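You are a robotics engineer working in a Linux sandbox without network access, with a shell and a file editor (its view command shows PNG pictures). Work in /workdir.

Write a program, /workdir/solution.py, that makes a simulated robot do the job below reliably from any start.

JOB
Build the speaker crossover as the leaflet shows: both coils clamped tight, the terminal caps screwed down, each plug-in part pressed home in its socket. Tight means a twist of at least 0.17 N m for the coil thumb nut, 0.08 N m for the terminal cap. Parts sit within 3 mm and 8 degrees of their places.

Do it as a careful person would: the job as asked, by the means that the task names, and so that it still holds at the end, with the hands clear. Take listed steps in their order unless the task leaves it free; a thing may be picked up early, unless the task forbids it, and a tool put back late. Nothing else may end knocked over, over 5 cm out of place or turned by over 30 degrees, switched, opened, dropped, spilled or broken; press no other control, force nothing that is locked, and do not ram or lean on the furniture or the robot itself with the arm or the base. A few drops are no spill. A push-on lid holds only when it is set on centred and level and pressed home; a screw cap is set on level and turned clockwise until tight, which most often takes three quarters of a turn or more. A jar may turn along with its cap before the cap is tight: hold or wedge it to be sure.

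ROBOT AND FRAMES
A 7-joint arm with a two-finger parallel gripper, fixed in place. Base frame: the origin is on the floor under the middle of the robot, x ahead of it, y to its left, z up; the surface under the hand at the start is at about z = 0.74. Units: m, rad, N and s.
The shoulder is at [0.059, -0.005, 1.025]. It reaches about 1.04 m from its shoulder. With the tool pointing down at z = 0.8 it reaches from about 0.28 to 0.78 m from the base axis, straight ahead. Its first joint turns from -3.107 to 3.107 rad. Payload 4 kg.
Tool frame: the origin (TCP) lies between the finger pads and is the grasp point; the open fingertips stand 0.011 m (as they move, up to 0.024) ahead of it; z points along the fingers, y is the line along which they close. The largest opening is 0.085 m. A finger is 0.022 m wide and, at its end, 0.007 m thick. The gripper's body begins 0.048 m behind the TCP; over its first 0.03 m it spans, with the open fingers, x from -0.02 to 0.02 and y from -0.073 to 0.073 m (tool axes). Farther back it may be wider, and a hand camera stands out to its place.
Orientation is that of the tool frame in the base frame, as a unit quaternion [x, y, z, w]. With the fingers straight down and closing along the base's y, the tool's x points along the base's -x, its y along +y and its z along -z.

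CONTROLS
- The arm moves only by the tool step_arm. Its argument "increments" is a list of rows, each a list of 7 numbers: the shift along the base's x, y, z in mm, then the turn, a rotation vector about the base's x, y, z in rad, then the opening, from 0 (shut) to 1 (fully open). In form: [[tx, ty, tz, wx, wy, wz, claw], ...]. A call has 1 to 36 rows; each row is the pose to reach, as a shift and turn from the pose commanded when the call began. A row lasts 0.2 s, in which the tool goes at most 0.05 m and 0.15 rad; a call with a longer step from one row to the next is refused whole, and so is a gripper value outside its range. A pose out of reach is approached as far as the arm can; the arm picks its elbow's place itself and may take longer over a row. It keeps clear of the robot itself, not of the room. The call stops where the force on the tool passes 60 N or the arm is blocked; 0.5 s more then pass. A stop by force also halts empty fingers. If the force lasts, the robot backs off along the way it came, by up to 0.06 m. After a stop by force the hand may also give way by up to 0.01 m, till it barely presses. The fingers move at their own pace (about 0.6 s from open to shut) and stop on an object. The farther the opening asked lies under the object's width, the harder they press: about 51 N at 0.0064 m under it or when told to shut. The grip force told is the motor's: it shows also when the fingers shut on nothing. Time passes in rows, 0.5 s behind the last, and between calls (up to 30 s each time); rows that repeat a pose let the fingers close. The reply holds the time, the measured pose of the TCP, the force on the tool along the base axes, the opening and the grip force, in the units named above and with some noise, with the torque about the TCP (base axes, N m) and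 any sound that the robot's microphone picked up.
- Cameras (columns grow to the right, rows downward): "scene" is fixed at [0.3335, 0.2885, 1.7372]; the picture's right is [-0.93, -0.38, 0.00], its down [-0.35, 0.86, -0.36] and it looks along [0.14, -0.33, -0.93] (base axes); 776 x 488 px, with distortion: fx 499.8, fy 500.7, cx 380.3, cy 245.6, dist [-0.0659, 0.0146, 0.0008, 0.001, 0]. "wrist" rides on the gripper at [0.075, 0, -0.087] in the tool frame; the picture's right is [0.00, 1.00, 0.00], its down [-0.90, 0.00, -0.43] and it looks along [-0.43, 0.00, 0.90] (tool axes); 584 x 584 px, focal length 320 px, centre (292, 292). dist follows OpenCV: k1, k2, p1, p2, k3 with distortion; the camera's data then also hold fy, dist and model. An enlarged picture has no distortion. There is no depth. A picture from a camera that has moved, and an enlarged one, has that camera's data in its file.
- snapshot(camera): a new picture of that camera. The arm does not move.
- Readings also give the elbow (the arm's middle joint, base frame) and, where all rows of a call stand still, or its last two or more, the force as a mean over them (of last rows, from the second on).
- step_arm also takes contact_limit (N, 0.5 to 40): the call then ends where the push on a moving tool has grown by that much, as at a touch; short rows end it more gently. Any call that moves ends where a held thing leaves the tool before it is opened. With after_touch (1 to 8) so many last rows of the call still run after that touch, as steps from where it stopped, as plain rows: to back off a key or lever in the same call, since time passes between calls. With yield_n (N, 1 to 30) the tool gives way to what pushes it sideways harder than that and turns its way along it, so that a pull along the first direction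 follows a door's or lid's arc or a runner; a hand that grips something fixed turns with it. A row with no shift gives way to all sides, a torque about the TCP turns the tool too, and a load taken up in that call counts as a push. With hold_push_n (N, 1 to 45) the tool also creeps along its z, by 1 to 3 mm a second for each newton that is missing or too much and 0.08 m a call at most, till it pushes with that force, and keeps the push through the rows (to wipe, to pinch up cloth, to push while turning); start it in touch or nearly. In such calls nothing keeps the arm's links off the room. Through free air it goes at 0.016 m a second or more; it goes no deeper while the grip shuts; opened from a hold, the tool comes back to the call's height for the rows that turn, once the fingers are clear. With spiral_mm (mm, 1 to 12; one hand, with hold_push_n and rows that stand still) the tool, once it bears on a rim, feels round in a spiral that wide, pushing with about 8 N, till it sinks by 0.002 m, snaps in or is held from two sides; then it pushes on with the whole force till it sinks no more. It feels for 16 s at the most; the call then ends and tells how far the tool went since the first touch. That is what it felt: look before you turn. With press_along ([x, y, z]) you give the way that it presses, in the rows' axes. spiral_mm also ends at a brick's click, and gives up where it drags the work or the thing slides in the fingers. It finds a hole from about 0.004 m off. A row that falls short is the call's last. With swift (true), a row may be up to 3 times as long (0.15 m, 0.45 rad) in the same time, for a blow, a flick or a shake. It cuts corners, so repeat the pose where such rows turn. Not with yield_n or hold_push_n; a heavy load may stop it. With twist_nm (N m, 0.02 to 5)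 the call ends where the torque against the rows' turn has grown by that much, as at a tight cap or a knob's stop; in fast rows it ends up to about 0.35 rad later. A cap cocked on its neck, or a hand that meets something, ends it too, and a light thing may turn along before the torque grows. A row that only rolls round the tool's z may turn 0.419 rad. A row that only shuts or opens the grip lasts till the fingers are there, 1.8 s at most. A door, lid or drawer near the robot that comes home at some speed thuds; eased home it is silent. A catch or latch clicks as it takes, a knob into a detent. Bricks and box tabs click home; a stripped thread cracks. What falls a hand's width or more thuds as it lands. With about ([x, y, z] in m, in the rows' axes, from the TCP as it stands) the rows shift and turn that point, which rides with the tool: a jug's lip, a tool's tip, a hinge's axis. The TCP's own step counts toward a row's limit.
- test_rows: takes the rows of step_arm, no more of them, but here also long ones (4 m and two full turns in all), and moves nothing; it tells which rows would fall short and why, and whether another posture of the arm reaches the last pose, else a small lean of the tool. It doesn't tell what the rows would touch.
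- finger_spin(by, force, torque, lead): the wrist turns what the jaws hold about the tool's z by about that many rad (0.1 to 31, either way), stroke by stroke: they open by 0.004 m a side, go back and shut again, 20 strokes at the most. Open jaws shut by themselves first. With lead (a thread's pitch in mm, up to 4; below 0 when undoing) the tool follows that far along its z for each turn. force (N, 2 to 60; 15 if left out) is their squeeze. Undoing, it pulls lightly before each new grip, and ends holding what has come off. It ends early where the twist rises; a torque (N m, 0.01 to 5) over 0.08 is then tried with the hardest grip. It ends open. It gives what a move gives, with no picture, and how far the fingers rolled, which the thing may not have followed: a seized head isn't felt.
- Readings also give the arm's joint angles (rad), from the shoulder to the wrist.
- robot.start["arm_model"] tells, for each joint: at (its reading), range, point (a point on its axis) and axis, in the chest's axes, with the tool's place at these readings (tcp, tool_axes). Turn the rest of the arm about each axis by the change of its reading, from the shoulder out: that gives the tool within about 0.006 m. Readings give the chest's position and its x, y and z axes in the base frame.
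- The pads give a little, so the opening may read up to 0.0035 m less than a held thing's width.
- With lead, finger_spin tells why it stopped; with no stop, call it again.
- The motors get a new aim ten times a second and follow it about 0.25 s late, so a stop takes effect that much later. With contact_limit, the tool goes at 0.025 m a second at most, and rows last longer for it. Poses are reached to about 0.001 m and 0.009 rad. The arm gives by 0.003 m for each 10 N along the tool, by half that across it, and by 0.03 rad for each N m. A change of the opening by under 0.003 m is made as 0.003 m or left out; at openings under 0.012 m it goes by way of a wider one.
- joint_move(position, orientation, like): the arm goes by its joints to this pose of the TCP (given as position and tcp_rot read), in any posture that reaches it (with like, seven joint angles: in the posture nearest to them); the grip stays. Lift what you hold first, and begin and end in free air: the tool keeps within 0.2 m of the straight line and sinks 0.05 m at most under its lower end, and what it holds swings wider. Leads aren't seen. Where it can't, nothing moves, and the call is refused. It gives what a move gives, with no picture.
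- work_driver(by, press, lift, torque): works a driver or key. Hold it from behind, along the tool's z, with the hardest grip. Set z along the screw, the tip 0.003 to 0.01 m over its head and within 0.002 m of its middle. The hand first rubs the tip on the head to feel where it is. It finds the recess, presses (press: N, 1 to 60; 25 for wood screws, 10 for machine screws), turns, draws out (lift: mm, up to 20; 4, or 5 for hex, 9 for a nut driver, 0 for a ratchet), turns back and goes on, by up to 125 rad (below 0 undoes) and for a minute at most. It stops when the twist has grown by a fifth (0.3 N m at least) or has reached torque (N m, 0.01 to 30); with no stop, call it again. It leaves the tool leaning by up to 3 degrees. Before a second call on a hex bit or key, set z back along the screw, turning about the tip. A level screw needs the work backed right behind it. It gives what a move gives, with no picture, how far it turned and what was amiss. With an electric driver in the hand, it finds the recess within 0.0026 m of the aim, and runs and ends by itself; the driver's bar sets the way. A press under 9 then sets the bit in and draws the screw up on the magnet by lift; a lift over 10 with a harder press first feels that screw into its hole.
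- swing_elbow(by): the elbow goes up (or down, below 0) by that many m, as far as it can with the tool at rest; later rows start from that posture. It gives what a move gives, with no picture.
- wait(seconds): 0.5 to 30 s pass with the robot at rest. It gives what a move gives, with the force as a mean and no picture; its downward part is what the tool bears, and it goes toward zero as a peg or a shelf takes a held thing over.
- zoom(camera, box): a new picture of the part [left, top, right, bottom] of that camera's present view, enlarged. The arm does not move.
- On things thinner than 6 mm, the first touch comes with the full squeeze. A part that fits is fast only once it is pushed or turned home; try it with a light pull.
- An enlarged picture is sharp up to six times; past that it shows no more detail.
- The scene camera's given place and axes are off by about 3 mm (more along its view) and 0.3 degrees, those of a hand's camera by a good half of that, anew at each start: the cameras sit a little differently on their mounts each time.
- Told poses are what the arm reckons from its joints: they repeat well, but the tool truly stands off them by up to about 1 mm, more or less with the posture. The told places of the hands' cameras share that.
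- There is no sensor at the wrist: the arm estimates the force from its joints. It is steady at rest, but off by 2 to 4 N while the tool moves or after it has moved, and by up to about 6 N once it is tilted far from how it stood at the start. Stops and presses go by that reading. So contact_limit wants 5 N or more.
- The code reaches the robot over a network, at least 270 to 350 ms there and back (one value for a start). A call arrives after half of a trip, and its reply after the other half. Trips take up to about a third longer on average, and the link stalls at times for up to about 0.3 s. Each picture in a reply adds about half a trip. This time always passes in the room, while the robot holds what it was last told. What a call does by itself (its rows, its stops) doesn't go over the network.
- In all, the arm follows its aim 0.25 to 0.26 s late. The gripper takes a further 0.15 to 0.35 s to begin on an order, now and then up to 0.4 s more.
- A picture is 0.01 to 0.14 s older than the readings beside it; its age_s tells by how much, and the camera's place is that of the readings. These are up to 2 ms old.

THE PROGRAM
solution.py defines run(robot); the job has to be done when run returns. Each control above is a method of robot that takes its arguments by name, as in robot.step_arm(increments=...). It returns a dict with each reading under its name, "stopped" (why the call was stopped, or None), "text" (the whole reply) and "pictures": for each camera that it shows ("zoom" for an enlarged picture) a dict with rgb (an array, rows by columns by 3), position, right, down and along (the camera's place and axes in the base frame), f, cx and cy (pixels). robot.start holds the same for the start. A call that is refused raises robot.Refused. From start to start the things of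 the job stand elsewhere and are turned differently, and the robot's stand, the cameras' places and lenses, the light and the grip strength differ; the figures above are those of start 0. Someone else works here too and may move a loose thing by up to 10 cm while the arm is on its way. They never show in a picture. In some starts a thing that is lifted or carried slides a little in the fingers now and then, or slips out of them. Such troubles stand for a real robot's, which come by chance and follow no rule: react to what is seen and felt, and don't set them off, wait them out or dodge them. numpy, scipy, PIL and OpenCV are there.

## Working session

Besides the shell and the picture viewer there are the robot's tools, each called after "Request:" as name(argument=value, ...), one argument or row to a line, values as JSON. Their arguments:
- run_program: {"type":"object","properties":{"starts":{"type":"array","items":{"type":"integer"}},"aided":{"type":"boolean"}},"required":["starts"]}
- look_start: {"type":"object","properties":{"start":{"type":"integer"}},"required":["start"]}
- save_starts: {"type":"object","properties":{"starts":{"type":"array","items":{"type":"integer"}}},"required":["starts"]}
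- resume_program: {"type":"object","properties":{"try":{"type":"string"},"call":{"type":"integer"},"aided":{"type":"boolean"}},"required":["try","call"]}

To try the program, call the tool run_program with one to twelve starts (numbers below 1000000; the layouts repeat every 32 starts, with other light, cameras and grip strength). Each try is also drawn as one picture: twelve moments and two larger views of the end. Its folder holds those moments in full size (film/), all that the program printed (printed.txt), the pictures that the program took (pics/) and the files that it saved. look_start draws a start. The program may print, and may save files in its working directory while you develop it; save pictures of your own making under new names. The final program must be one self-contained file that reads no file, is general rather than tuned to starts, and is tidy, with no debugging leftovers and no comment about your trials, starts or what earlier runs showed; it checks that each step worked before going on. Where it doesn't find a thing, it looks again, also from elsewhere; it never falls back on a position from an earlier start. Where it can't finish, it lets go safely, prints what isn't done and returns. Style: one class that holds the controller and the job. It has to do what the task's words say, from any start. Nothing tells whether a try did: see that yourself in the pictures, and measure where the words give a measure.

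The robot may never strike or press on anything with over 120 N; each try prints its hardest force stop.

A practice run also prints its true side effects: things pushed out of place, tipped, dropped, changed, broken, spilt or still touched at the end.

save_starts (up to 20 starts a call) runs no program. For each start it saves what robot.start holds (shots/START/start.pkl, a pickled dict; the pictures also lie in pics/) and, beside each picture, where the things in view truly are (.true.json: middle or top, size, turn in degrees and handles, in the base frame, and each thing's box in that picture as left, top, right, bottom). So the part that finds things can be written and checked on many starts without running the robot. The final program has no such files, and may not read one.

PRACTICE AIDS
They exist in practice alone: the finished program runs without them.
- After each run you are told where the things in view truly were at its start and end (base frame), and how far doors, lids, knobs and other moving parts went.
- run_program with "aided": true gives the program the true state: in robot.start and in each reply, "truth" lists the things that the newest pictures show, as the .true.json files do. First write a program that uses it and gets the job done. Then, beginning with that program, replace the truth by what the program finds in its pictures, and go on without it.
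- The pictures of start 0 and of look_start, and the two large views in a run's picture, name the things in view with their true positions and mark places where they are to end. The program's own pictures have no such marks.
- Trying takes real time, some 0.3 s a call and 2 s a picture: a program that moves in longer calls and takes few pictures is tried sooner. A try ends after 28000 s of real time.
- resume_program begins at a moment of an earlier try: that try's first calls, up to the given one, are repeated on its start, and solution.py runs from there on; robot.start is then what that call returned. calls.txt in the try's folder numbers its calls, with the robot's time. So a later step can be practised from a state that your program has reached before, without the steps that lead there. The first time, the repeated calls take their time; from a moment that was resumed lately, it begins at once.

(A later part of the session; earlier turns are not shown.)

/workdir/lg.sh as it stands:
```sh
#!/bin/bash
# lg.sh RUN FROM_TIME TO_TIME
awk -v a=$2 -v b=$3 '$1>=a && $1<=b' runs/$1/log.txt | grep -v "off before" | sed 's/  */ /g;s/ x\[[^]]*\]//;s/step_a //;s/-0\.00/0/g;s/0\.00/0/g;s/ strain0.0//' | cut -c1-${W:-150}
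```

```bash
cd /workdir && W=170 ./lg.sh 020_start9 1700 2330 | head -120
```

```text
1713.7 #799 finger 20 20 0.25 1 [-8.3 31.9 82.4] F[0 -3 -0] w32.4 g0 {'fingers rolled': 15.708, 'strokes': 6}
1762.8 #800 finger 20 20 0.25 1 [-8.4 31.9 81.5] F[1 -2 1] w32.4 g0 the twist at the wrist rose to the torque asked for {'fingers rolled': 6.51, 'strokes': 5}
1769.6 #804 7 [0.5 45.5 86.8] F[0 -2 1] w0.0 g37 row 6: TOUCH 
1769.6 proud -0.59
1770.9 #805 install red terminal cap
1778.0 seen [-155.1 -32.9 18.1] z[0 0 1.00] [0.51 0.54] flat err[0.0 0.3 -0.1] tilt0
1778.0 grip [-155.1 -32.9 37.1] z[0 0 -1.00] lean0 open14 direct=True
1785.2 #814 10 [-154.4 -32.9 35.1] F[-1 -1 -1] w31.6 g0 
1787.6 #815 [-154.4 -32.9 35.4] F[-1 -1 -1] w17.6 g31 
1789.1 #816 mount red terminal cap
1792.3 held d [-0.0 -0.3 -0.2] rot [-0.1 -0.0 -0.3] sc0.48/0.47 err[0.4 0.1 -0.2] tilt0/0
1794.3 #820 [52.2 41.2 73.2] F[1 1 0] w17.6 g30 
1795.6 #821 [51.7 41.6 70.1] F[1 -2 -1] w17.6 g31 
1796.8 #822 [52.6 41.9 69.3] F[1 -2 1] w17.6 g30 
1798.7 #823 8 [51.8 42.3 58.4] F[2 -1 3] w17.6 g31 row 4: TOUCH 
1861.4 #824 finger 20 20 0.14 1 [52.1 42.0 57.6] F[-0 -2 -0] w26.4 g0 {'fingers rolled': 15.882, 'strokes': 6}
1888.5 #825 finger 20 20 0.14 1 [52.6 41.8 57.2] F[0 -2 -0] w27.6 g0 the twist at the wrist rose to the torque asked for {'fingers rolled': 2.496, 'strokes': 3}
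1894.6 #829 7 [51.6 42.0 71.0] F[1 -2 1] w0.0 g42 row 6: TOUCH 
1894.6 proud -0.09
1895.9 #830 install black terminal cap
1905.8 seen [-179.7 -218.9 18.1] z[0 0 1.00] [0.35 0.40] flat err[-0.2 0.3 -0.1] tilt0
1905.8 grip [-179.7 -218.9 37.1] z[0 0 -1.00] lean0 open14 direct=True
1912.5 #839 10 [-180.4 -219.7 36.5] F[0 -1 -0] w32.4 g0 
1914.7 #840 [-180.9 -219.7 37.0] F[-0 -2 0] w18.0 g31 
1916.2 #841 mount black terminal cap
1920.1 held d [0.2 -0.2 -0.6] rot [0.1 0.0 1.2] sc0.45/0.39 err[0.4 -0.4 0.2] tilt0/0
1922.2 #845 [97.3 41.4 75.4] F[-1 -0 -0] w18.0 g30 
1923.3 #846 [96.8 42.5 72.0] F[-0 -0 -0] w18.0 g31 
1924.4 #847 [97.2 41.2 70.5] F[-0 -0 0] w18.0 g31 
1926.6 #848 8 [97.4 41.5 60.2] F[-0 -0 1] w18.0 g31 row 4: TOUCH 
1987.7 #849 finger 20 20 0.14 1 [98.3 42.4 59.0] F[2 0 -1] w26.4 g0 {'fingers rolled': 14.835, 'strokes': 6}
2024.7 #850 finger 20 20 0.14 1 [98.2 41.8 59.1] F[-1 -3 -0] w26.8 g0 the twist at the wrist rose to the torque asked for {'fingers rolled': 3.822, 'strokes': 4}
2031.5 #854 7 [98.2 41.8 71.0] F[2 -2 -1] w0.0 g42 row 6: TOUCH 
2031.5 proud -0.09
2032.8 #855 install white resistor
2039.9 seen [-117.8 -191.1 14.5] z[-0.53 -0.85 0] [0.77 0.80] flat err[0.0 -0.3 0.2] tilt90
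2039.9 grip [-123.2 -199.6 36.0] z[0.41 0.65 -0.64] lean50 open14 direct=True
2049.0 #864 10 [-122.9 -199.8 36.1] F[0 -4 1] w40.4 g0 
2051.1 #865 [-122.8 -200.0 36.0] F[1 -4 1] w26.0 g31 
2052.6 #866 mount white resistor
2061.2 held d [-0.1 0.3 -0.2] rot [0.5 -0.2 -0.8] sc0/0 err[0.2 0.2 0.1] tilt0/1
2063.1 #871 [48.2 -37.8 67.3] F[3 -3 -2] w26.0 g30 
2064.3 #872 [48.4 -37.4 64.9] F[2 -2 -2] w26.0 g31 
2065.4 #873 [48.8 -37.8 63.5] F[0 -3 -1] w26.0 g31 
2067.2 #874 8 [48.8 -37.4 59.9] F[-0 -1 3] w26.0 g31 row 4: TOUCH 
2077.1 #875 25 4 [0, 0, -1] [48.8 -39.5 47.9] F[3 -1 1] w26.0 g31 row 5: it sank and bears again, or is held from two sides {'the tool went since the first touch': [019, 
2078.2 #876 6 [48.8 -39.5 47.8] F[1 -1 4] w26.0 g30 
2080.6 #877 [48.8 -39.5 47.9] F[2 -2 0] w30.0 g0 
2082.1 short would fall short: row 21, 22, 23, 24, 25, 26, 27, 28, 29, 30, 31, 32, 33, 34, 35, 36 (row 21: joint 5, 7 at its end (1 is at the shoulder); short by 02 m and
2082.1 short would fall short: row 20, 21, 22, 23, 24, 25, 26, 27, 28, 29, 30, 31, 32, 33, 34, 35, 36 (row 20: joint 5, 7 at its end (1 is at the shoulder); short by 01 m
2089.0 #883 7 [47.3 -16.0 78.3] F[1 -1 2] w0.0 g42 row 6: TOUCH 
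2089.0 proud -0.09
2090.3 #884 install grey resistor
2090.3 short would fall short: row 22, 23, 24, 25, 26, 27, 28, 29, 30, 31, 32, 33, 34, 35, 36 (row 22: joint 5, 7 at its end (1 is at the shoulder); short by 03 m and 0.0
2090.3 short would fall short: row 22, 23, 24, 25, 26, 27, 28, 29, 30, 31, 32, 33, 34, 35, 36 (row 22: joint 5, 7 at its end (1 is at the shoulder); short by 01 m and 0.1
2094.2 short would fall short: row 21, 22, 23, 24, 25, 26, 27, 28, 29, 30, 31, 32, 33, 34, 35, 36 (row 21: joint 5, 7 at its end (1 is at the shoulder); short by 03 m and
2094.2 short would fall short: row 22, 23, 24, 25, 26, 27, 28, 29, 30, 31, 32 (row 22: joint 5, 7 at its end (1 is at the shoulder); short by 01 m and 0.227 rad; another 
2098.2 seen [266.7 -188.2 14.5] z[-0.99 0.16 0] [0.50 0.40] flat err[-0.3 0.4 0.2] tilt90
2098.2 grip [257.2 -186.6 38.2] z[0.76 -0.12 -0.64] lean50 open6 direct=True
2108.7 #897 10 [257.2 -185.8 37.8] F[-1 -1 4] w32.4 g0 
2110.8 #898 [257.0 -185.9 38.0] F[-0 -1 4] w26.0 g31 
2112.4 #899 mount grey resistor
2112.4 short would fall short: row 15, 16, 17, 18, 19, 20, 21, 22, 23, 24, 25, 26, 27, 28, 29, 30, 31, 32, 33, 34, 35, 36 (row 15: joint 5, 7 at its end (1 is at the shou
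2112.4 short would fall short: row 15, 16, 17, 18, 19, 20, 21, 22, 23, 24, 25, 26, 27, 28, 29 (row 15: joint 5, 7 at its end (1 is at the shoulder); short by 01 m and 0.2
2118.8 held d [-0.3 0.0 -0.3] rot [0.3 0.1 1.6] sc0/0 err[-0.2 0.6 0.4] tilt0/1
2120.8 #905 [46.3 -77.7 67.0] F[1 -4 -3] w26.0 g30 
2121.9 #906 [48.3 -76.8 65.0] F[2 -2 -2] w26.0 g30 
2123.1 #907 [47.7 -77.0 62.5] F[2 -2 -3] w26.0 g31 
2124.4 #908 8 [48.3 -76.7 61.2] F[3 -2 -1] w26.0 g31 row 3: TOUCH 
2129.2 #909 25 4 [0, 0, -1] [47.3 -76.0 52.7] F[-0 -5 -1] w26.0 g31 row 5: it sank and bears again, or is held from two sides {'the tool went since the first touch': [008
2130.3 #910 6 [47.3 -76.1 52.6] F[-1 -5 2] w26.0 g31 
2132.0 #911 [47.2 -76.0 52.7] F[-0 -4 -2] w30.0 g0 
2139.1 #915 7 [47.9 -53.6 78.1] F[-2 -2 7] w0.0 g42 
2139.1 proud -0.29
2140.4 #916 install relay
2147.7 seen [210.4 -201.6 15.5] z[0.24 -0.97 0] [0.73 0.59] flat err[0.1 0.4 0.2] tilt90
2147.7 grip [210.4 -201.6 36.9] z[0 0 -1.00] lean0 open14 direct=False
2156.1 #925 10 [209.9 -200.8 37.4] F[-1 -4 0] w41.6 g0 
2159.1 #926 [210.2 -201.9 37.8] F[-0 -3 -0] w28.0 g31 
2160.5 #927 set_down relay
2168.6 #930 7 [-146.9 -153.3 37.8] F[1 -3 2] w28.0 g31 row 7: TOUCH 
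2170.1 #931 [-146.6 -154.3 38.0] F[1 -3 1] w40.0 g0 
2177.5 seen [-145.7 -154.2 15.5] z[0.86 -0.51 0] [0.73 0.75] flat err[-0.6 0.3 0.2] tilt90
2177.5 grip [-135.6 -160.2 33.9] z[-0.75 0.44 -0.50] lean60 open14 direct=True strain0.3
2185.2 #941 10 [-135.2 -159.8 34.3] F[3 -0 -3] w42.4 g0 
2187.3 #942 [-135.4 -159.9 34.4] F[3 0 -4] w28.0 g31 
2188.8 #943 mount relay
2194.7 held d [-0.2 0.9 0.3] rot [-1.5 -1.3 -1.8] sc0.60/0.29 err[-0.4 1.0 0.4] tilt0/2
2196.7 #947 [92.4 -35.9 68.4] F[3 -2 -0] w28.0 g31 
2197.9 #948 [93.2 -35.5 66.2] F[2 -3 -2] w28.0 g31 
2198.9 #949 [92.1 -36.9 64.4] F[2 -4 -1] w28.0 g31 
2200.6 #950 8 [93.6 -37.1 61.6] F[0 -3 0] w28.0 g30 row 4: TOUCH 
2213.6 #951 25 4 [0, 0, -1] [93.3 -38.2 56.4] F[2 0 1] w28.0 g31 row 5: it sank and bears again, or is held from two sides {'the tool went since the first touch': [014, 0
2214.7 #952 6 [93.3 -38.3 56.3] F[1 -0 4] w28.0 g30 
2216.6 #953 [93.3 -38.3 56.4] F[2 -1 -0] w32.0 g0 
2223.4 #957 7 [91.6 -15.3 84.0] F[0 -1 2] w0.0 g42 row 5: TOUCH 
2223.4 proud 4.61
2226.4 #958 40 [90.6 -15.0 78.9] F[-7 -1 39] w0.0 g42 {'heard': 'snap'}
2232.2 #962 7 [92.3 -15.6 79.2] F[0 -1 2] w0.0 g42 row 7: TOUCH 
2232.2 proud -0.19
2233.6 #963 install fuse
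2240.6 seen [372.1 -75.7 4.8] z[-0.47 -0.88 0.03] [0.66 0.52] flat err[-0.1 0.3 -0.7] tilt88
2240.6 grip [379.1 -62.7 27.5] z[-0.01 -0.03 -1.00] lean2 open6 direct=False
2249.9 #972 10 [379.7 -63.2 28.0] F[2 -1 -0] w35.6 g0 
2251.4 #973 [379.5 -63.2 28.3] F[2 -1 -0] w28.8 g30 
2252.9 #974 set_down fuse
2264.4 #978 7 [62.6 -191.7 37.6] F[-0 -1 7] w28.8 g30 
2266.3 #979 [62.9 -191.8 37.5] F[2 -2 0] w40.8 g0 
2275.2 seen [70.0 -179.6 13.8] z[0.50 0.86 0.03] [0.38 0.73] flat err[-0.4 0.5 -0.7] tilt88
2275.2 grip [76.9 -167.9 33.9] z[-0.43 -0.73 -0.53] lean58 open14 direct=True
2285.1 #989 10 [77.2 -167.9 33.5] F[-1 -0 2] w44.0 g0 
2287.2 #990 [77.1 -167.8 34.1] F[-1 2 1] w29.6 g31 
2288.7 #991 mount fuse
2293.5 held d [-0.1 -0.0 -0.7] rot [-1.0 -0.5 -1.0] sc0.60/0.30 err[-0.2 -0.3 -0.4] tilt0/1
2295.6 #995 [91.7 -73.6 71.2] F[1 -2 -2] w29.6 g31 
2296.9 #996 [93.1 -73.1 67.6] F[2 -1 -2] w29.6 g31 
2298.0 #997 [92.2 -74.4 66.5] F[3 -1 -0] w29.6 g31 
2299.8 #998 8 [92.2 -73.9 63.0] F[4 -2 0] w29.6 g31 row 4: TOUCH 
2317.3 #999 25 4 [0, 0, -1] [92.2 -78.8 59.0] F[-3 -12 9] w29.6 g30 {'the tool went since the first touch': [048, 01, 035]}
2318.4 #1000 6 [92.2 -78.8 58.9] F[-4 -12 10] w29.6 g31 
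```

```bash
cd /workdir && for r in 021_start9 021_start3 022_start9; do echo == $r; ls runs/$r; head -c 1500 runs/$r/printed.txt; done; tail -30 runs/021_start9/log.txt | cut -c1-170
```

```text
== 021_start9
calls.txt
film
film.png
pics
printed.txt
solution.py
travel 4.4 [ 62.23 -38.23  16.  ] r7.48 r7.48 None
down 5.7 [ 62.82 -38.11  16.4 ] r7.62 | 7.0 [ 62.94 -38.19  16.1 ] | 8.4 [ 62.94 -38.19  16.2 ] | 9.8 [ 62.94 -38.19  16.2 ] r7.62 None
10mm 11.1 [ 63.08 -38.36  16.1 ] r7.62 | 12.5 [ 62.79 -38.42  16.6 ] | 13.9 [ 62.79 -38.42  16.5 ] | 15.3 [ 62.79 -38.42  16.5 ] r7.62 None
1mm 16.4 [ 62.9  -37.88  16.3 ] r7.62 | 17.8 [ 62.8 -37.9  16.4] | 19.2 [ 62.8 -37.9  16.4] | 20.6 [ 62.8 -37.9  16.4] r7.62 None
feel 22.7 [ 62.88 -37.78  16.  ] r7.62 | 24.2 [ 62.7  -37.92  16.3 ] | 25.6 [ 62.7  -37.92  16.3 ] | 26.9 [ 62.68 -37.83  16.3 ] r7.62 None
travel 29.3 [-40.47 -14.4  -20.  ] r22.14 r22.14 None
down 30.7 [-41.33 -14.69 -19.6 ] r22.24 | 32.1 [-41.31 -14.79 -19.8 ] | 33.5 [-41.31 -14.79 -19.7 ] | 34.9 [-41.31 -14.79 -19.7 ] r22.25 None
10mm 36.1 [-40.42 -14.19 -20.1 ] r22.25 | 37.6 [-40.59 -14.33 -19.9 ] | 39.0 [-40.61 -14.23 -19.8 ] | 40.4 [-40.61 -14.23 -19.9 ] r22.25 None
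1mm 41.5 [-41.61 -14.23 -19.8 ] r22.25 | 42.9 [-41.61 -14.23 -19.8 ] | 44.3 [-41.61 -14.23 -19.9 ] | 45.7 [-41.61 -14.23 -19.8 ] r22.25 None
feel 47.7 [-40.73 -14.55 -20.  ] r22.25 | 49.2 [-40.75 -14.45 -19.5 ] | 50.6 [-40.73 -14.55 -19.6 ] | 52.0 [-40.75 -14.45 -19.6 ] r22.25 None
travel 54.7 [-39.99 -15.05 -19.8 ] r22.41 r22.41 None
down 56.0 [-40.8  -14.61 -20.4 ] r22.30 | 57.4 [-40.76 -14.8  -19.7 ] | 58.8 [-40.76 -14.8  -19.8 ] | 60.2 [-40.76 -14.8  -19.8 ] r22.30 None
10mm 61.5 [-40.68 -14.69 -19.8 ] r22.30 | 62.9 [-40.76 -14.8  -19.7 ] | 64.3 [-40.76 -== 021_start3
calls.txt
film
film.png
pics
printed.txt
solution.py
travel 3.5 [ 11.69 -49.36   9.9 ] r5.92 r5.92 None
down 4.8 [ 11.67 -49.26  10.4 ] r5.92 | 6.1 [ 11.67 -49.26  10.1 ] | 7.4 [ 11.77 -49.25  10.  ] | 8.7 [ 11.77 -49.25  10.  ] r5.92 None
10mm 9.9 [ 11.55 -49.08  10.1 ] r5.92 | 11.1 [ 11.55 -49.08  10.3 ] | 12.4 [ 11.55 -49.08  10.3 ] | 13.7 [ 11.55 -49.08  10.3 ] r5.92 None
1mm 14.7 [ 11.17 -48.4   10.3 ] r5.92 | 16.0 [ 11.08 -48.51  10.4 ] | 17.3 [ 11.07 -48.41  10.4 ] | 18.6 [ 10.98 -48.52  10.4 ] r5.92 None
feel 20.6 [ 11.11 -48.71  10.2 ] r5.92 | 21.8 [ 11.02 -48.82  10.1 ] | 23.1 [ 11.02 -48.82  10.1 ] | 24.4 [ 11.02 -48.82  10.1 ] r5.92 None
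travel 27.3 [ -5.56 -46.02   4.6 ] r8.65 r8.65 None
down 28.5 [ -6.01 -46.48   3.4 ] r8.56 | 29.8 [ -6.02 -46.38   3.9 ] | 31.0 [ -6.3  -46.51   4.  ] | 32.3 [ -6.3  -46.51   4.  ] r8.56 None
10mm 33.5 [ -5.92 -46.37   4.3 ] r8.56 | 34.8 [ -5.92 -46.37   4.3 ] | 36.1 [ -5.92 -46.37   4.3 ] | 37.4 [ -5.92 -46.37   4.3 ] r8.56 None
1mm 38.4 [ -5.42 -46.28   4.  ] r8.56 | 39.7 [ -5.42 -46.28   4.  ] | 40.9 [ -5.42 -46.28   4.  ] | 42.2 [ -5.42 -46.28   4.  ] r8.56 None
feel 44.2 [ -6.   -46.45   4.  ] r8.56 | 45.5 [ -6.2  -46.48   4.  ] | 46.8 [ -6.2  -46.48   4.  ] | 48.1 [ -6.2  -46.48   4.  ] r8.56 None
travel 50.6 [ -5.34 -46.37   4.3 ] r8.41 r8.41 None
down 51.8 [ -5.51 -46.6    3.6 ] r8.41 | 53.1 [ -5.4  -46.68   4.  ] | 54.4 [ -5.4  -46.68   4.  ] | 55.6 [ -5.4  -46.68   4.  ] r8.41 None
10mm 56.9 [ -5.61 -46.61   4.  ] r8.41 | 58.1 [ -5.42 -46.49   4.4 ] | 59.4 [ -5.42 -46.49  == 022_start9
calls.txt
data.pkl
film
film.png
log.txt
pics
printed.txt
solution.py
fuse: the arm cannot change its posture
fuse: the arm cannot change its posture
The crossover is built.tail: cannot open 'runs/021_start9/log.txt' for reading: No such file or directory
```

```bash
cd /workdir && W=170 ./lg.sh 022_start9 60 2330 | grep -v short | head -70; echo; W=170 ./lg.sh 022_start0 60 2330 | grep -v short | head -70
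```

```text
 69.3 found 0[-293 103] 1[-168 67] 2[-148 -144] 3[-67 -190] 4[88 -150] 5[-358 84] 6[-156 -33] 7[-180 -219] 8[-118 -191] 9[266 -189] 10[209 -202] 11[366 -75] 12[303 60] 13
 99.3 seen [-117.6 -190.9 14.5] z[-0.53 -0.85 0] [0.82 0.80] flat err[0.3 -0.1 0.2] tilt90
 99.3 grip [-123.0 -199.4 36.0] z[0.41 0.65 -0.64] lean50 open14 direct=True
 108.4 #57 10 [-122.8 -199.3 36.1] F[2 -3 0] w39.6 g0 
 110.6 #58 [-122.8 -199.4 36.3] F[2 -3 0] w26.0 g31 
 122.0 held d [0.1 0.3 -0.4] rot [0.4 -0.1 -0.3] sc0/0 err[-0.1 0.2 -0.6] tilt0/1
 128.7 #67 6 [48.0 -37.1 59.1] F[3 -3 2] w26.0 g31 row 3: TOUCH 
 128.7 PECK white 0 0 [0.1 -0.5 2.7] [0.1 0.4 -0.7]
 133.7 #70 6 [48.1 -37.7 58.6] F[2 -2 0] w26.0 g31 row 3: TOUCH 
 133.7 PECK white 0 -0.7 [0.1 0.0 2.1] [0.1 -0.2 -1.2]
 139.0 #73 6 [47.9 -36.1 58.9] F[2 -3 1] w26.0 g31 row 3: TOUCH 
 139.0 PECK white 0 0.7 [0.1 1.1 2.2] [-0.0 1.4 -0.9]
 144.0 #76 6 [48.1 -39.1 59.8] F[4 -1 0] w26.0 g31 row 3: TOUCH 
 144.0 PECK white 0 -1.4 [-0.6 -1.7 1.8] [0.1 -1.6 -0.0]
 149.0 #79 6 [47.9 -36.0 59.0] F[2 -3 0] w26.0 g31 row 3: TOUCH 
 149.0 PECK white 0 1.4 [-0.1 1.9 3.1] [-0.1 1.5 -0.8]
 154.1 #82 6 [47.7 -39.6 59.8] F[2 -4 -2] w26.0 g31 row 3: TOUCH 
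 154.1 PECK white 0 -2.1 [-0.0 -2.4 2.1] [-0.3 -2.1 -0.0]
 159.2 #85 6 [47.6 -36.0 59.4] F[2 -1 -1] w26.0 g31 row 3: TOUCH 
 159.2 PECK white 0 2.1 [-0.3 2.0 2.4] [-0.4 1.6 -0.4]
 164.2 #88 6 [47.8 -40.7 59.9] F[4 -3 -1] w26.0 g31 row 3: TOUCH 
 164.2 PECK white 0 -3 [-0.3 -2.9 1.8] [-0.2 -3.2 0.1]
 169.3 #91 6 [48.5 -34.7 59.5] F[3 -3 1] w26.0 g31 row 3: TOUCH 
 169.3 PECK white 0 3 [0.4 3.0 2.7] [0.5 2.9 -0.3]
 174.3 #94 6 [47.2 -38.5 59.9] F[5 -4 -0] w26.0 g31 row 3: TOUCH 
 174.3 PECK white -0.7 -0.7 [-0.6 -0.9 2.9] [-0.8 -1.0 0.1]
 179.4 #97 6 [48.4 -38.4 59.9] F[1 -3 -0] w26.0 g31 row 3: TOUCH 
 179.4 PECK white 0.7 -0.7 [0.1 -0.5 3.0] [0.4 -0.8 0.1]
 184.4 #100 6 [46.8 -38.1 60.0] F[2 -3 -2] w26.0 g31 row 3: TOUCH 
 184.4 PECK white -1.4 -0.7 [-0.7 -1.1 2.2] [-1.2 -0.5 0.2]
 189.4 #103 6 [49.6 -38.5 59.8] F[-1 -2 -1] w26.0 g31 row 3: TOUCH 
 189.4 PECK white 1.4 -0.7 [1.3 -0.8 2.3] [1.6 -1.0 -0.0]
 194.4 #106 6 [47.7 -38.1 59.8] F[1 -3 1] w26.0 g31 row 3: TOUCH 
 194.4 PECK white 0 -0.7 [0.1 -0.4 3.0] [-0.2 -0.5 -0.0]
 198.7 held d [0.1 0.8 -0.4] rot [-0.7 -0.2 -1.4] sc0/0 err[0.5 1.1 -0.8] tilt8/1
 201.5 #111 set_down white resistor
 211.1 #116 7 [6.4 -149.5 37.7] F[1 1 -1] w26.0 g32 row 7: TOUCH 
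 212.6 #117 [6.3 -149.4 37.8] F[1 1 -2] w38.0 g0 
 214.7 #118 install fuse
 223.8 seen [367.4 -74.6 9.8] z[-0.46 -0.88 0.13] [0.81 0.66] err[0.6 -0.0 -0.1] tilt82
 223.8 grip [372.9 -76.4 32.3] z[-0.24 0.08 -0.97] lean14 open14 direct=False
 233.5 #131 10 [373.1 -76.3 32.3] F[2 -3 0] w44.4 g0 
 235.9 #132 [373.0 -76.4 32.3] F[2 -3 0] w30.0 g31 
 238.0 #133 set_down fuse
 246.7 #136 7 [-216.9 0.9 37.7] F[0 -2 5] w30.0 g31 
 249.0 #137 [-216.8 1.0 37.6] F[2 -2 0] w42.0 g0 
 268.8 seen [-217.8 2.5 13.8] z[0.51 -0.86 0.03] [0.79 0.62] flat err[-0.2 -0.5 -0.7] tilt88
 268.8 grip [-210.9 -9.2 34.0] z[-0.43 0.73 -0.53] lean58 open14 direct=True
 276.8 #149 10 [-211.0 -8.9 33.9] F[3 -2 -3] w44.4 g0 
 278.8 #150 [-211.0 -8.9 34.4] F[3 -2 -2] w29.6 g31 
 280.9 #155 unwind 
 284.6 REFUSED joint_move it found no way there; nothing moved
 284.6 !! fuse: the arm cannot change its posture
 284.6 #157 free_hand fuse
 286.7 held d [0.1 0.3 -0.3] rot [-0.1 0.1 -0.1] sc0.69/0.60 err[0.4 0.0 -0.4] tilt88/88
 286.7 #159 set_down fuse
 293.4 #162 7 [-211.4 -10.5 34.0] F[3 -3 -1] w29.6 g31 row 7: TOUCH 
 294.9 #163 [-211.6 -10.5 34.0] F[2 -4 -3] w41.6 g0 
 304.6 seen [-219.4 1.4 13.8] z[0.50 -0.87 0.03] [0.72 0.56] flat err[-0.1 -0.2 -0.7] tilt88
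 304.6 grip [-212.7 -10.4 34.0] z[-0.42 0.74 -0.53] lean58 open14 direct=True
 312.8 #173 10 [-213.0 -10.3 33.2] F[4 -1 0] w44.0 g0 
 315.1 #174 [-213.1 -10.3 33.7] F[4 -2 0] w29.6 g30 
 317.2 #179 unwind 
 320.9 REFUSED joint_move it found no way there; nothing moved
 320.9 !! fuse: the arm cannot change its posture
 320.9 #181 free_hand fuse
 323.0 held d [-0.3 0.4 -0.7] rot [-0.6 0.1 -0.1] sc0.69/0.56 err[-0.1 0.2 -0.1] tilt88/88
 323.0 #183 set_down fuse
 329.6 #186 7 [-211.3 -10.9 33.7] F[2 -2 -1] w29.6 g30 row 7: TOUCH 
 331.4 #187 [-211.3 -10.9 33.6] F[2 -2 -2] w41.6 g0 

 69.9 found 0[-263 46] 1[-154 126] 2[-330 -27] 3[-103 -205] 4[-146 -153] 5[-264 -159] 6[126 -144] 7[-221 -41] 8[378 -120] 9[189 -216] 10[298 -182] 11[325 -24] 12[173 70] 
 97.0 seen [377.6 -118.9 5.5] z[-0.35 -0.94 0] [0.75 0.73] flat err[0.6 0.0 0.5] tilt90
 97.0 grip [373.5 -129.9 26.2] z[0.30 0.81 -0.50] lean60 open14 direct=True strain0.7
 106.5 #57 10 [373.3 -129.4 26.2] F[-2 -3 2] w39.6 g0 
 108.0 #58 [373.2 -129.5 26.1] F[-2 -3 2] w26.0 g39 
 115.8 held d [0.2 -0.0 -0.2] rot [-1.3 -0.0 -0.1] sc0/0 err[0.0 0.1 -0.3] tilt0/1
 122.2 #66 6 [48.0 4.6 59.8] F[4 -1 3] w26.0 g40 row 3: TOUCH 
 122.2 PECK white 0 0 [0.9 0.5 2.7] [0.0 -0.1 -1.6]
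 127.3 #69 6 [48.0 4.6 60.0] F[4 2 0] w26.0 g40 row 3: TOUCH 
 127.3 PECK white 0 -0.7 [-0.1 -0.4 2.6] [0.0 -0.1 -1.4]
 132.2 #72 6 [48.4 5.2 59.8] F[4 2 1] w26.0 g40 row 3: TOUCH 
 132.2 PECK white 0 0.7 [-0.5 0.3 2.6] [0.4 0.5 -1.6]
 137.2 #75 6 [47.9 3.9 60.0] F[4 1 2] w26.0 g40 row 3: TOUCH 
 137.2 PECK white 0 -1.4 [-0.2 -1.6 2.5] [-0.1 -0.8 -1.4]
 142.1 #78 6 [48.2 6.5 61.4] F[3 2 1] w26.0 g40 row 3: TOUCH 
 142.1 PECK white 0 1.4 [0.2 1.7 2.0] [0.2 1.8 0.0]
 147.2 #81 6 [48.1 2.2 60.1] F[3 1 2] w26.0 g40 row 3: TOUCH 
 147.2 PECK white 0 -2.1 [0.1 -2.4 2.7] [0.1 -2.5 -1.3]
 152.2 #84 6 [48.3 7.3 61.6] F[5 -0 0] w26.0 g40 row 3: TOUCH 
 152.2 PECK white 0 2.1 [0.3 2.5 2.5] [0.3 2.6 0.2]
 157.2 #87 6 [47.8 1.6 59.9] F[5 -0 2] w26.0 g39 row 3: TOUCH 
 157.2 PECK white 0 -3 [-0.2 -3.6 2.6] [-0.3 -3.1 -1.5]
 162.2 #90 6 [48.2 8.2 61.2] F[4 1 2] w26.0 g40 row 3: TOUCH 
 162.2 PECK white 0 3 [0.6 2.5 2.5] [0.1 3.5 -0.2]
 167.1 #93 6 [47.3 4.9 61.4] F[4 0 2] w26.0 g40 row 3: TOUCH 
 167.1 PECK white -0.7 0 [-0.6 0.3 3.2] [-0.7 0.2 0.0]
 172.0 #96 6 [48.3 5.1 61.7] F[4 -0 0] w26.0 g40 row 3: TOUCH 
 172.0 PECK white 0.7 0 [0.6 0.1 2.2] [0.3 0.4 0.3]
 176.9 #99 6 [47.0 4.8 61.3] F[4 -0 2] w26.0 g40 row 3: TOUCH 
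 176.9 PECK white -1.4 0 [-1.1 -0.0 1.9] [-1.0 0.1 -0.1]
 181.9 #102 6 [49.1 4.9 61.3] F[4 1 0] w26.0 g40 row 3: TOUCH 
 181.9 PECK white 1.4 0 [1.1 0.1 2.4] [1.1 0.2 -0.1]
 186.8 #105 6 [47.9 4.7 61.5] F[4 -0 0] w26.0 g39 row 3: TOUCH 
 186.8 PECK white 0 0 [-0.1 -0.1 3.3] [-0.1 0.0 0.1]
 190.9 held d [0.4 0.4 -0.5] rot [6.4 -0.2 0.5] sc0/0 err[0.5 -0.1 -0.1] tilt9/7
 193.5 #110 set_down white resistor
 201.9 #113 7 [-175.6 43.9 38.1] F[0 -2 0] w26.0 g40 row 7: TOUCH 
 203.4 #114 [-175.8 43.9 38.1] F[1 -2 0] w37.6 g0 
 205.4 #115 install fuse
 213.9 seen [324.8 -23.3 13.8] z[0.30 0.95 0.03] [0.43 0.68] flat err[0.5 0.7 -0.4] tilt88
 213.9 grip [324.0 -25.9 35.9] z[0.01 0.03 -1.00] lean2 open14 direct=False
 220.9 #124 10 [323.8 -25.7 35.8] F[1 0 1] w44.0 g0 
 222.4 #125 [323.9 -25.6 35.9] F[2 0 0] w30.0 g40 
 224.4 #126 set_down fuse
 232.1 #129 7 [35.8 -154.7 36.1] F[3 1 0] w30.0 g39 row 7: TOUCH 
 233.6 #130 [35.8 -154.7 36.1] F[3 1 0] w42.0 g0 
 243.0 seen [35.3 -154.6 13.8] z[-0.87 0.50 0.03] [0.74 0.72] flat err[-0.1 0.0 -0.4] tilt88
 243.0 grip [23.6 -147.8 33.9] z[0.74 -0.42 -0.53] lean58 open14 direct=True
 257.2 #141 10 [23.3 -147.1 33.7] F[3 0 1] w44.0 g0 
 258.6 #142 [23.2 -147.0 33.8] F[3 0 1] w29.6 g40 
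 267.2 held d [0.1 -0.4 -0.0] rot [-0.7 0.3 -0.9] sc0.56/0.52 err[0.1 -0.3 -0.5] tilt1/1
 273.7 #150 6 [91.3 -34.2 61.5] F[4 3 1] w29.6 g39 row 3: TOUCH 
 273.7 PECK fuse 0 0 [0.4 0.1 2.3] [-0.7 0.3 -2.3]
 278.8 #153 6 [92.1 -35.3 61.6] F[5 2 1] w29.6 g40 row 3: TOUCH 
 278.8 PECK fuse 0 -0.7 [0.1 -0.6 2.6] [0.0 -0.8 -2.2]
 283.8 #156 6 [92.3 -34.1 61.3] F[4 1 2] w29.6 g40 row 3: TOUCH 
 283.8 PECK fuse 0 0.7 [0.0 0.7 2.4] [0.3 0.4 -2.5]
 288.9 #159 6 [91.8 -35.3 61.2] F[5 0 1] w29.6 g39 row 3: TOUCH 
 288.9 PECK fuse 0 -1.4 [-0.2 -1.2 2.4] [-0.3 -0.8 -2.6]
 294.0 #162 6 [92.0 -33.7 61.3] F[5 3 1] w29.6 g40 row 3: TOUCH 
 294.0 PECK fuse 0 1.4 [0.0 1.0 2.8] [0.0 0.8 -2.5]
 298.9 #165 6 [92.3 -36.8 63.3] F[4 1 1] w29.6 g40 row 3: TOUCH 
 298.9 PECK fuse 0 -2.1 [0.3 -1.7 2.5] [0.3 -2.3 -0.5]
 304.0 #168 6 [92.4 -33.1 61.5] F[4 3 1] w29.6 g40 row 3: TOUCH 
 304.0 PECK fuse 0 2.1 [0.1 1.7 2.3] [0.3 1.4 -2.3]
 308.9 #171 6 [92.0 -37.3 62.9] F[5 2 1] w29.6 g40 row 3: TOUCH 
 308.9 PECK fuse 0 -3 [-0.0 -3.2 2.3] [0.0 -2.8 -0.9]
 313.9 #174 6 [91.6 -32.1 60.9] F[3 1 2] w29.6 g39 row 3: TOUCH 
 313.9 PECK fuse 0 3 [0.3 2.9 2.7] [-0.4 2.4 -2.9]
 319.0 #177 6 [90.9 -31.8 61.1] F[3 0 2] w29.6 g40 row 3: TOUCH 
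```

```bash
cd /workdir && cat runs/*/log.txt | grep ' finger ' | sed 's/.*g[0-9]* //; s/{.*//' | sort | uniq -c; grep -h ' finger ' runs/020_start0/log.txt | head -14 | cut -c1-220; grep -h "heard" runs/*/log.txt | sed "s/.*'heard'/heard/" | sort | uniq -c
```

```text
    128 
     26  
     17 the twist at the wrist rose to the torque asked for 
 553.1    #279 finger 20 20 0.25 1 [-80.7 32.5 87.2] F[0 2 -1] w32.4 g0  {'fingers rolled': 14.835, 'strokes': 6}
 624.2    #280 finger 20 20 0.25 1 [-80.8 32.5 85.0] F[1 -1 1] w32.4 g0  {'fingers rolled': 15.708, 'strokes': 6}
 675.9    #281 finger 20 20 0.25 1 [-80.8 32.9 83.7] F[0 0 -1] w32.4 g0 the twist at the wrist rose to the torque asked for {'fingers rolled': 7.313, 'strokes': 5}
 732.7    #305 finger 20 20 0.25 1 [-6.6 35.1 85.8] F[0 -0 -1] w0.0 g41 the grip shut on nothing {'fingers rolled': 3.142, 'strokes': 2}
 735.1    #306 finger 20 20 0.25 1 [-6.6 35.1 85.8] F[0 -1 -1] w0.0 g41 the jaws are shut, and hold nothing {'fingers rolled': 0.0, 'strokes': 0}
 737.5    #307 finger 20 20 0.25 1 [-6.6 35.1 85.8] F[0 -1 -1] w0.0 g41 the jaws are shut, and hold nothing {'fingers rolled': 0.0, 'strokes': 0}
 739.8    #308 finger 20 20 0.25 1 [-6.6 35.1 85.8] F[0 -0 -1] w0.0 g40 the jaws are shut, and hold nothing {'fingers rolled': 0.0, 'strokes': 0}
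 742.2    #309 finger 20 20 0.25 1 [-6.6 35.1 85.8] F[1 -0 -1] w0.0 g41 the jaws are shut, and hold nothing {'fingers rolled': 0.0, 'strokes': 0}
 744.6    #310 finger 20 20 0.25 1 [-6.6 35.1 85.8] F[1 -0 -1] w0.0 g40 the jaws are shut, and hold nothing {'fingers rolled': 0.0, 'strokes': 0}
 861.3    #370 finger 20 20 0.25 1 [-10.6 29.5 86.2] F[0 -1 -1] w0.0 g41 the grip shut on nothing {'fingers rolled': 2.793, 'strokes': 2}
 863.7    #371 finger 20 20 0.25 1 [-10.6 29.5 86.2] F[0 -0 -0] w0.0 g41 the jaws are shut, and hold nothing {'fingers rolled': 0.0, 'strokes': 0}
 866.1    #372 finger 20 20 0.25 1 [-10.6 29.5 86.2] F[1 -1 -1] w0.0 g41 the jaws are shut, and hold nothing {'fingers rolled': 0.0, 'strokes': 0}
 868.4    #373 finger 20 20 0.25 1 [-10.6 29.5 86.2] F[1 -1 -1] w0.0 g41 the jaws are shut, and hold nothing {'fingers rolled': 0.0, 'strokes': 0}
 870.8    #374 finger 20 20 0.25 1 [-10.6 29.5 86.2] F[0 -1 -1] w0.0 g41 the jaws are shut, and hold nothing {'fingers rolled': 0.0, 'strokes': 0}
      1 heard: 'snap', 'stops so far': '1, the hardest at 60 N'}
     14 heard: 'snap'}
      1 heard: 'thud'}
```

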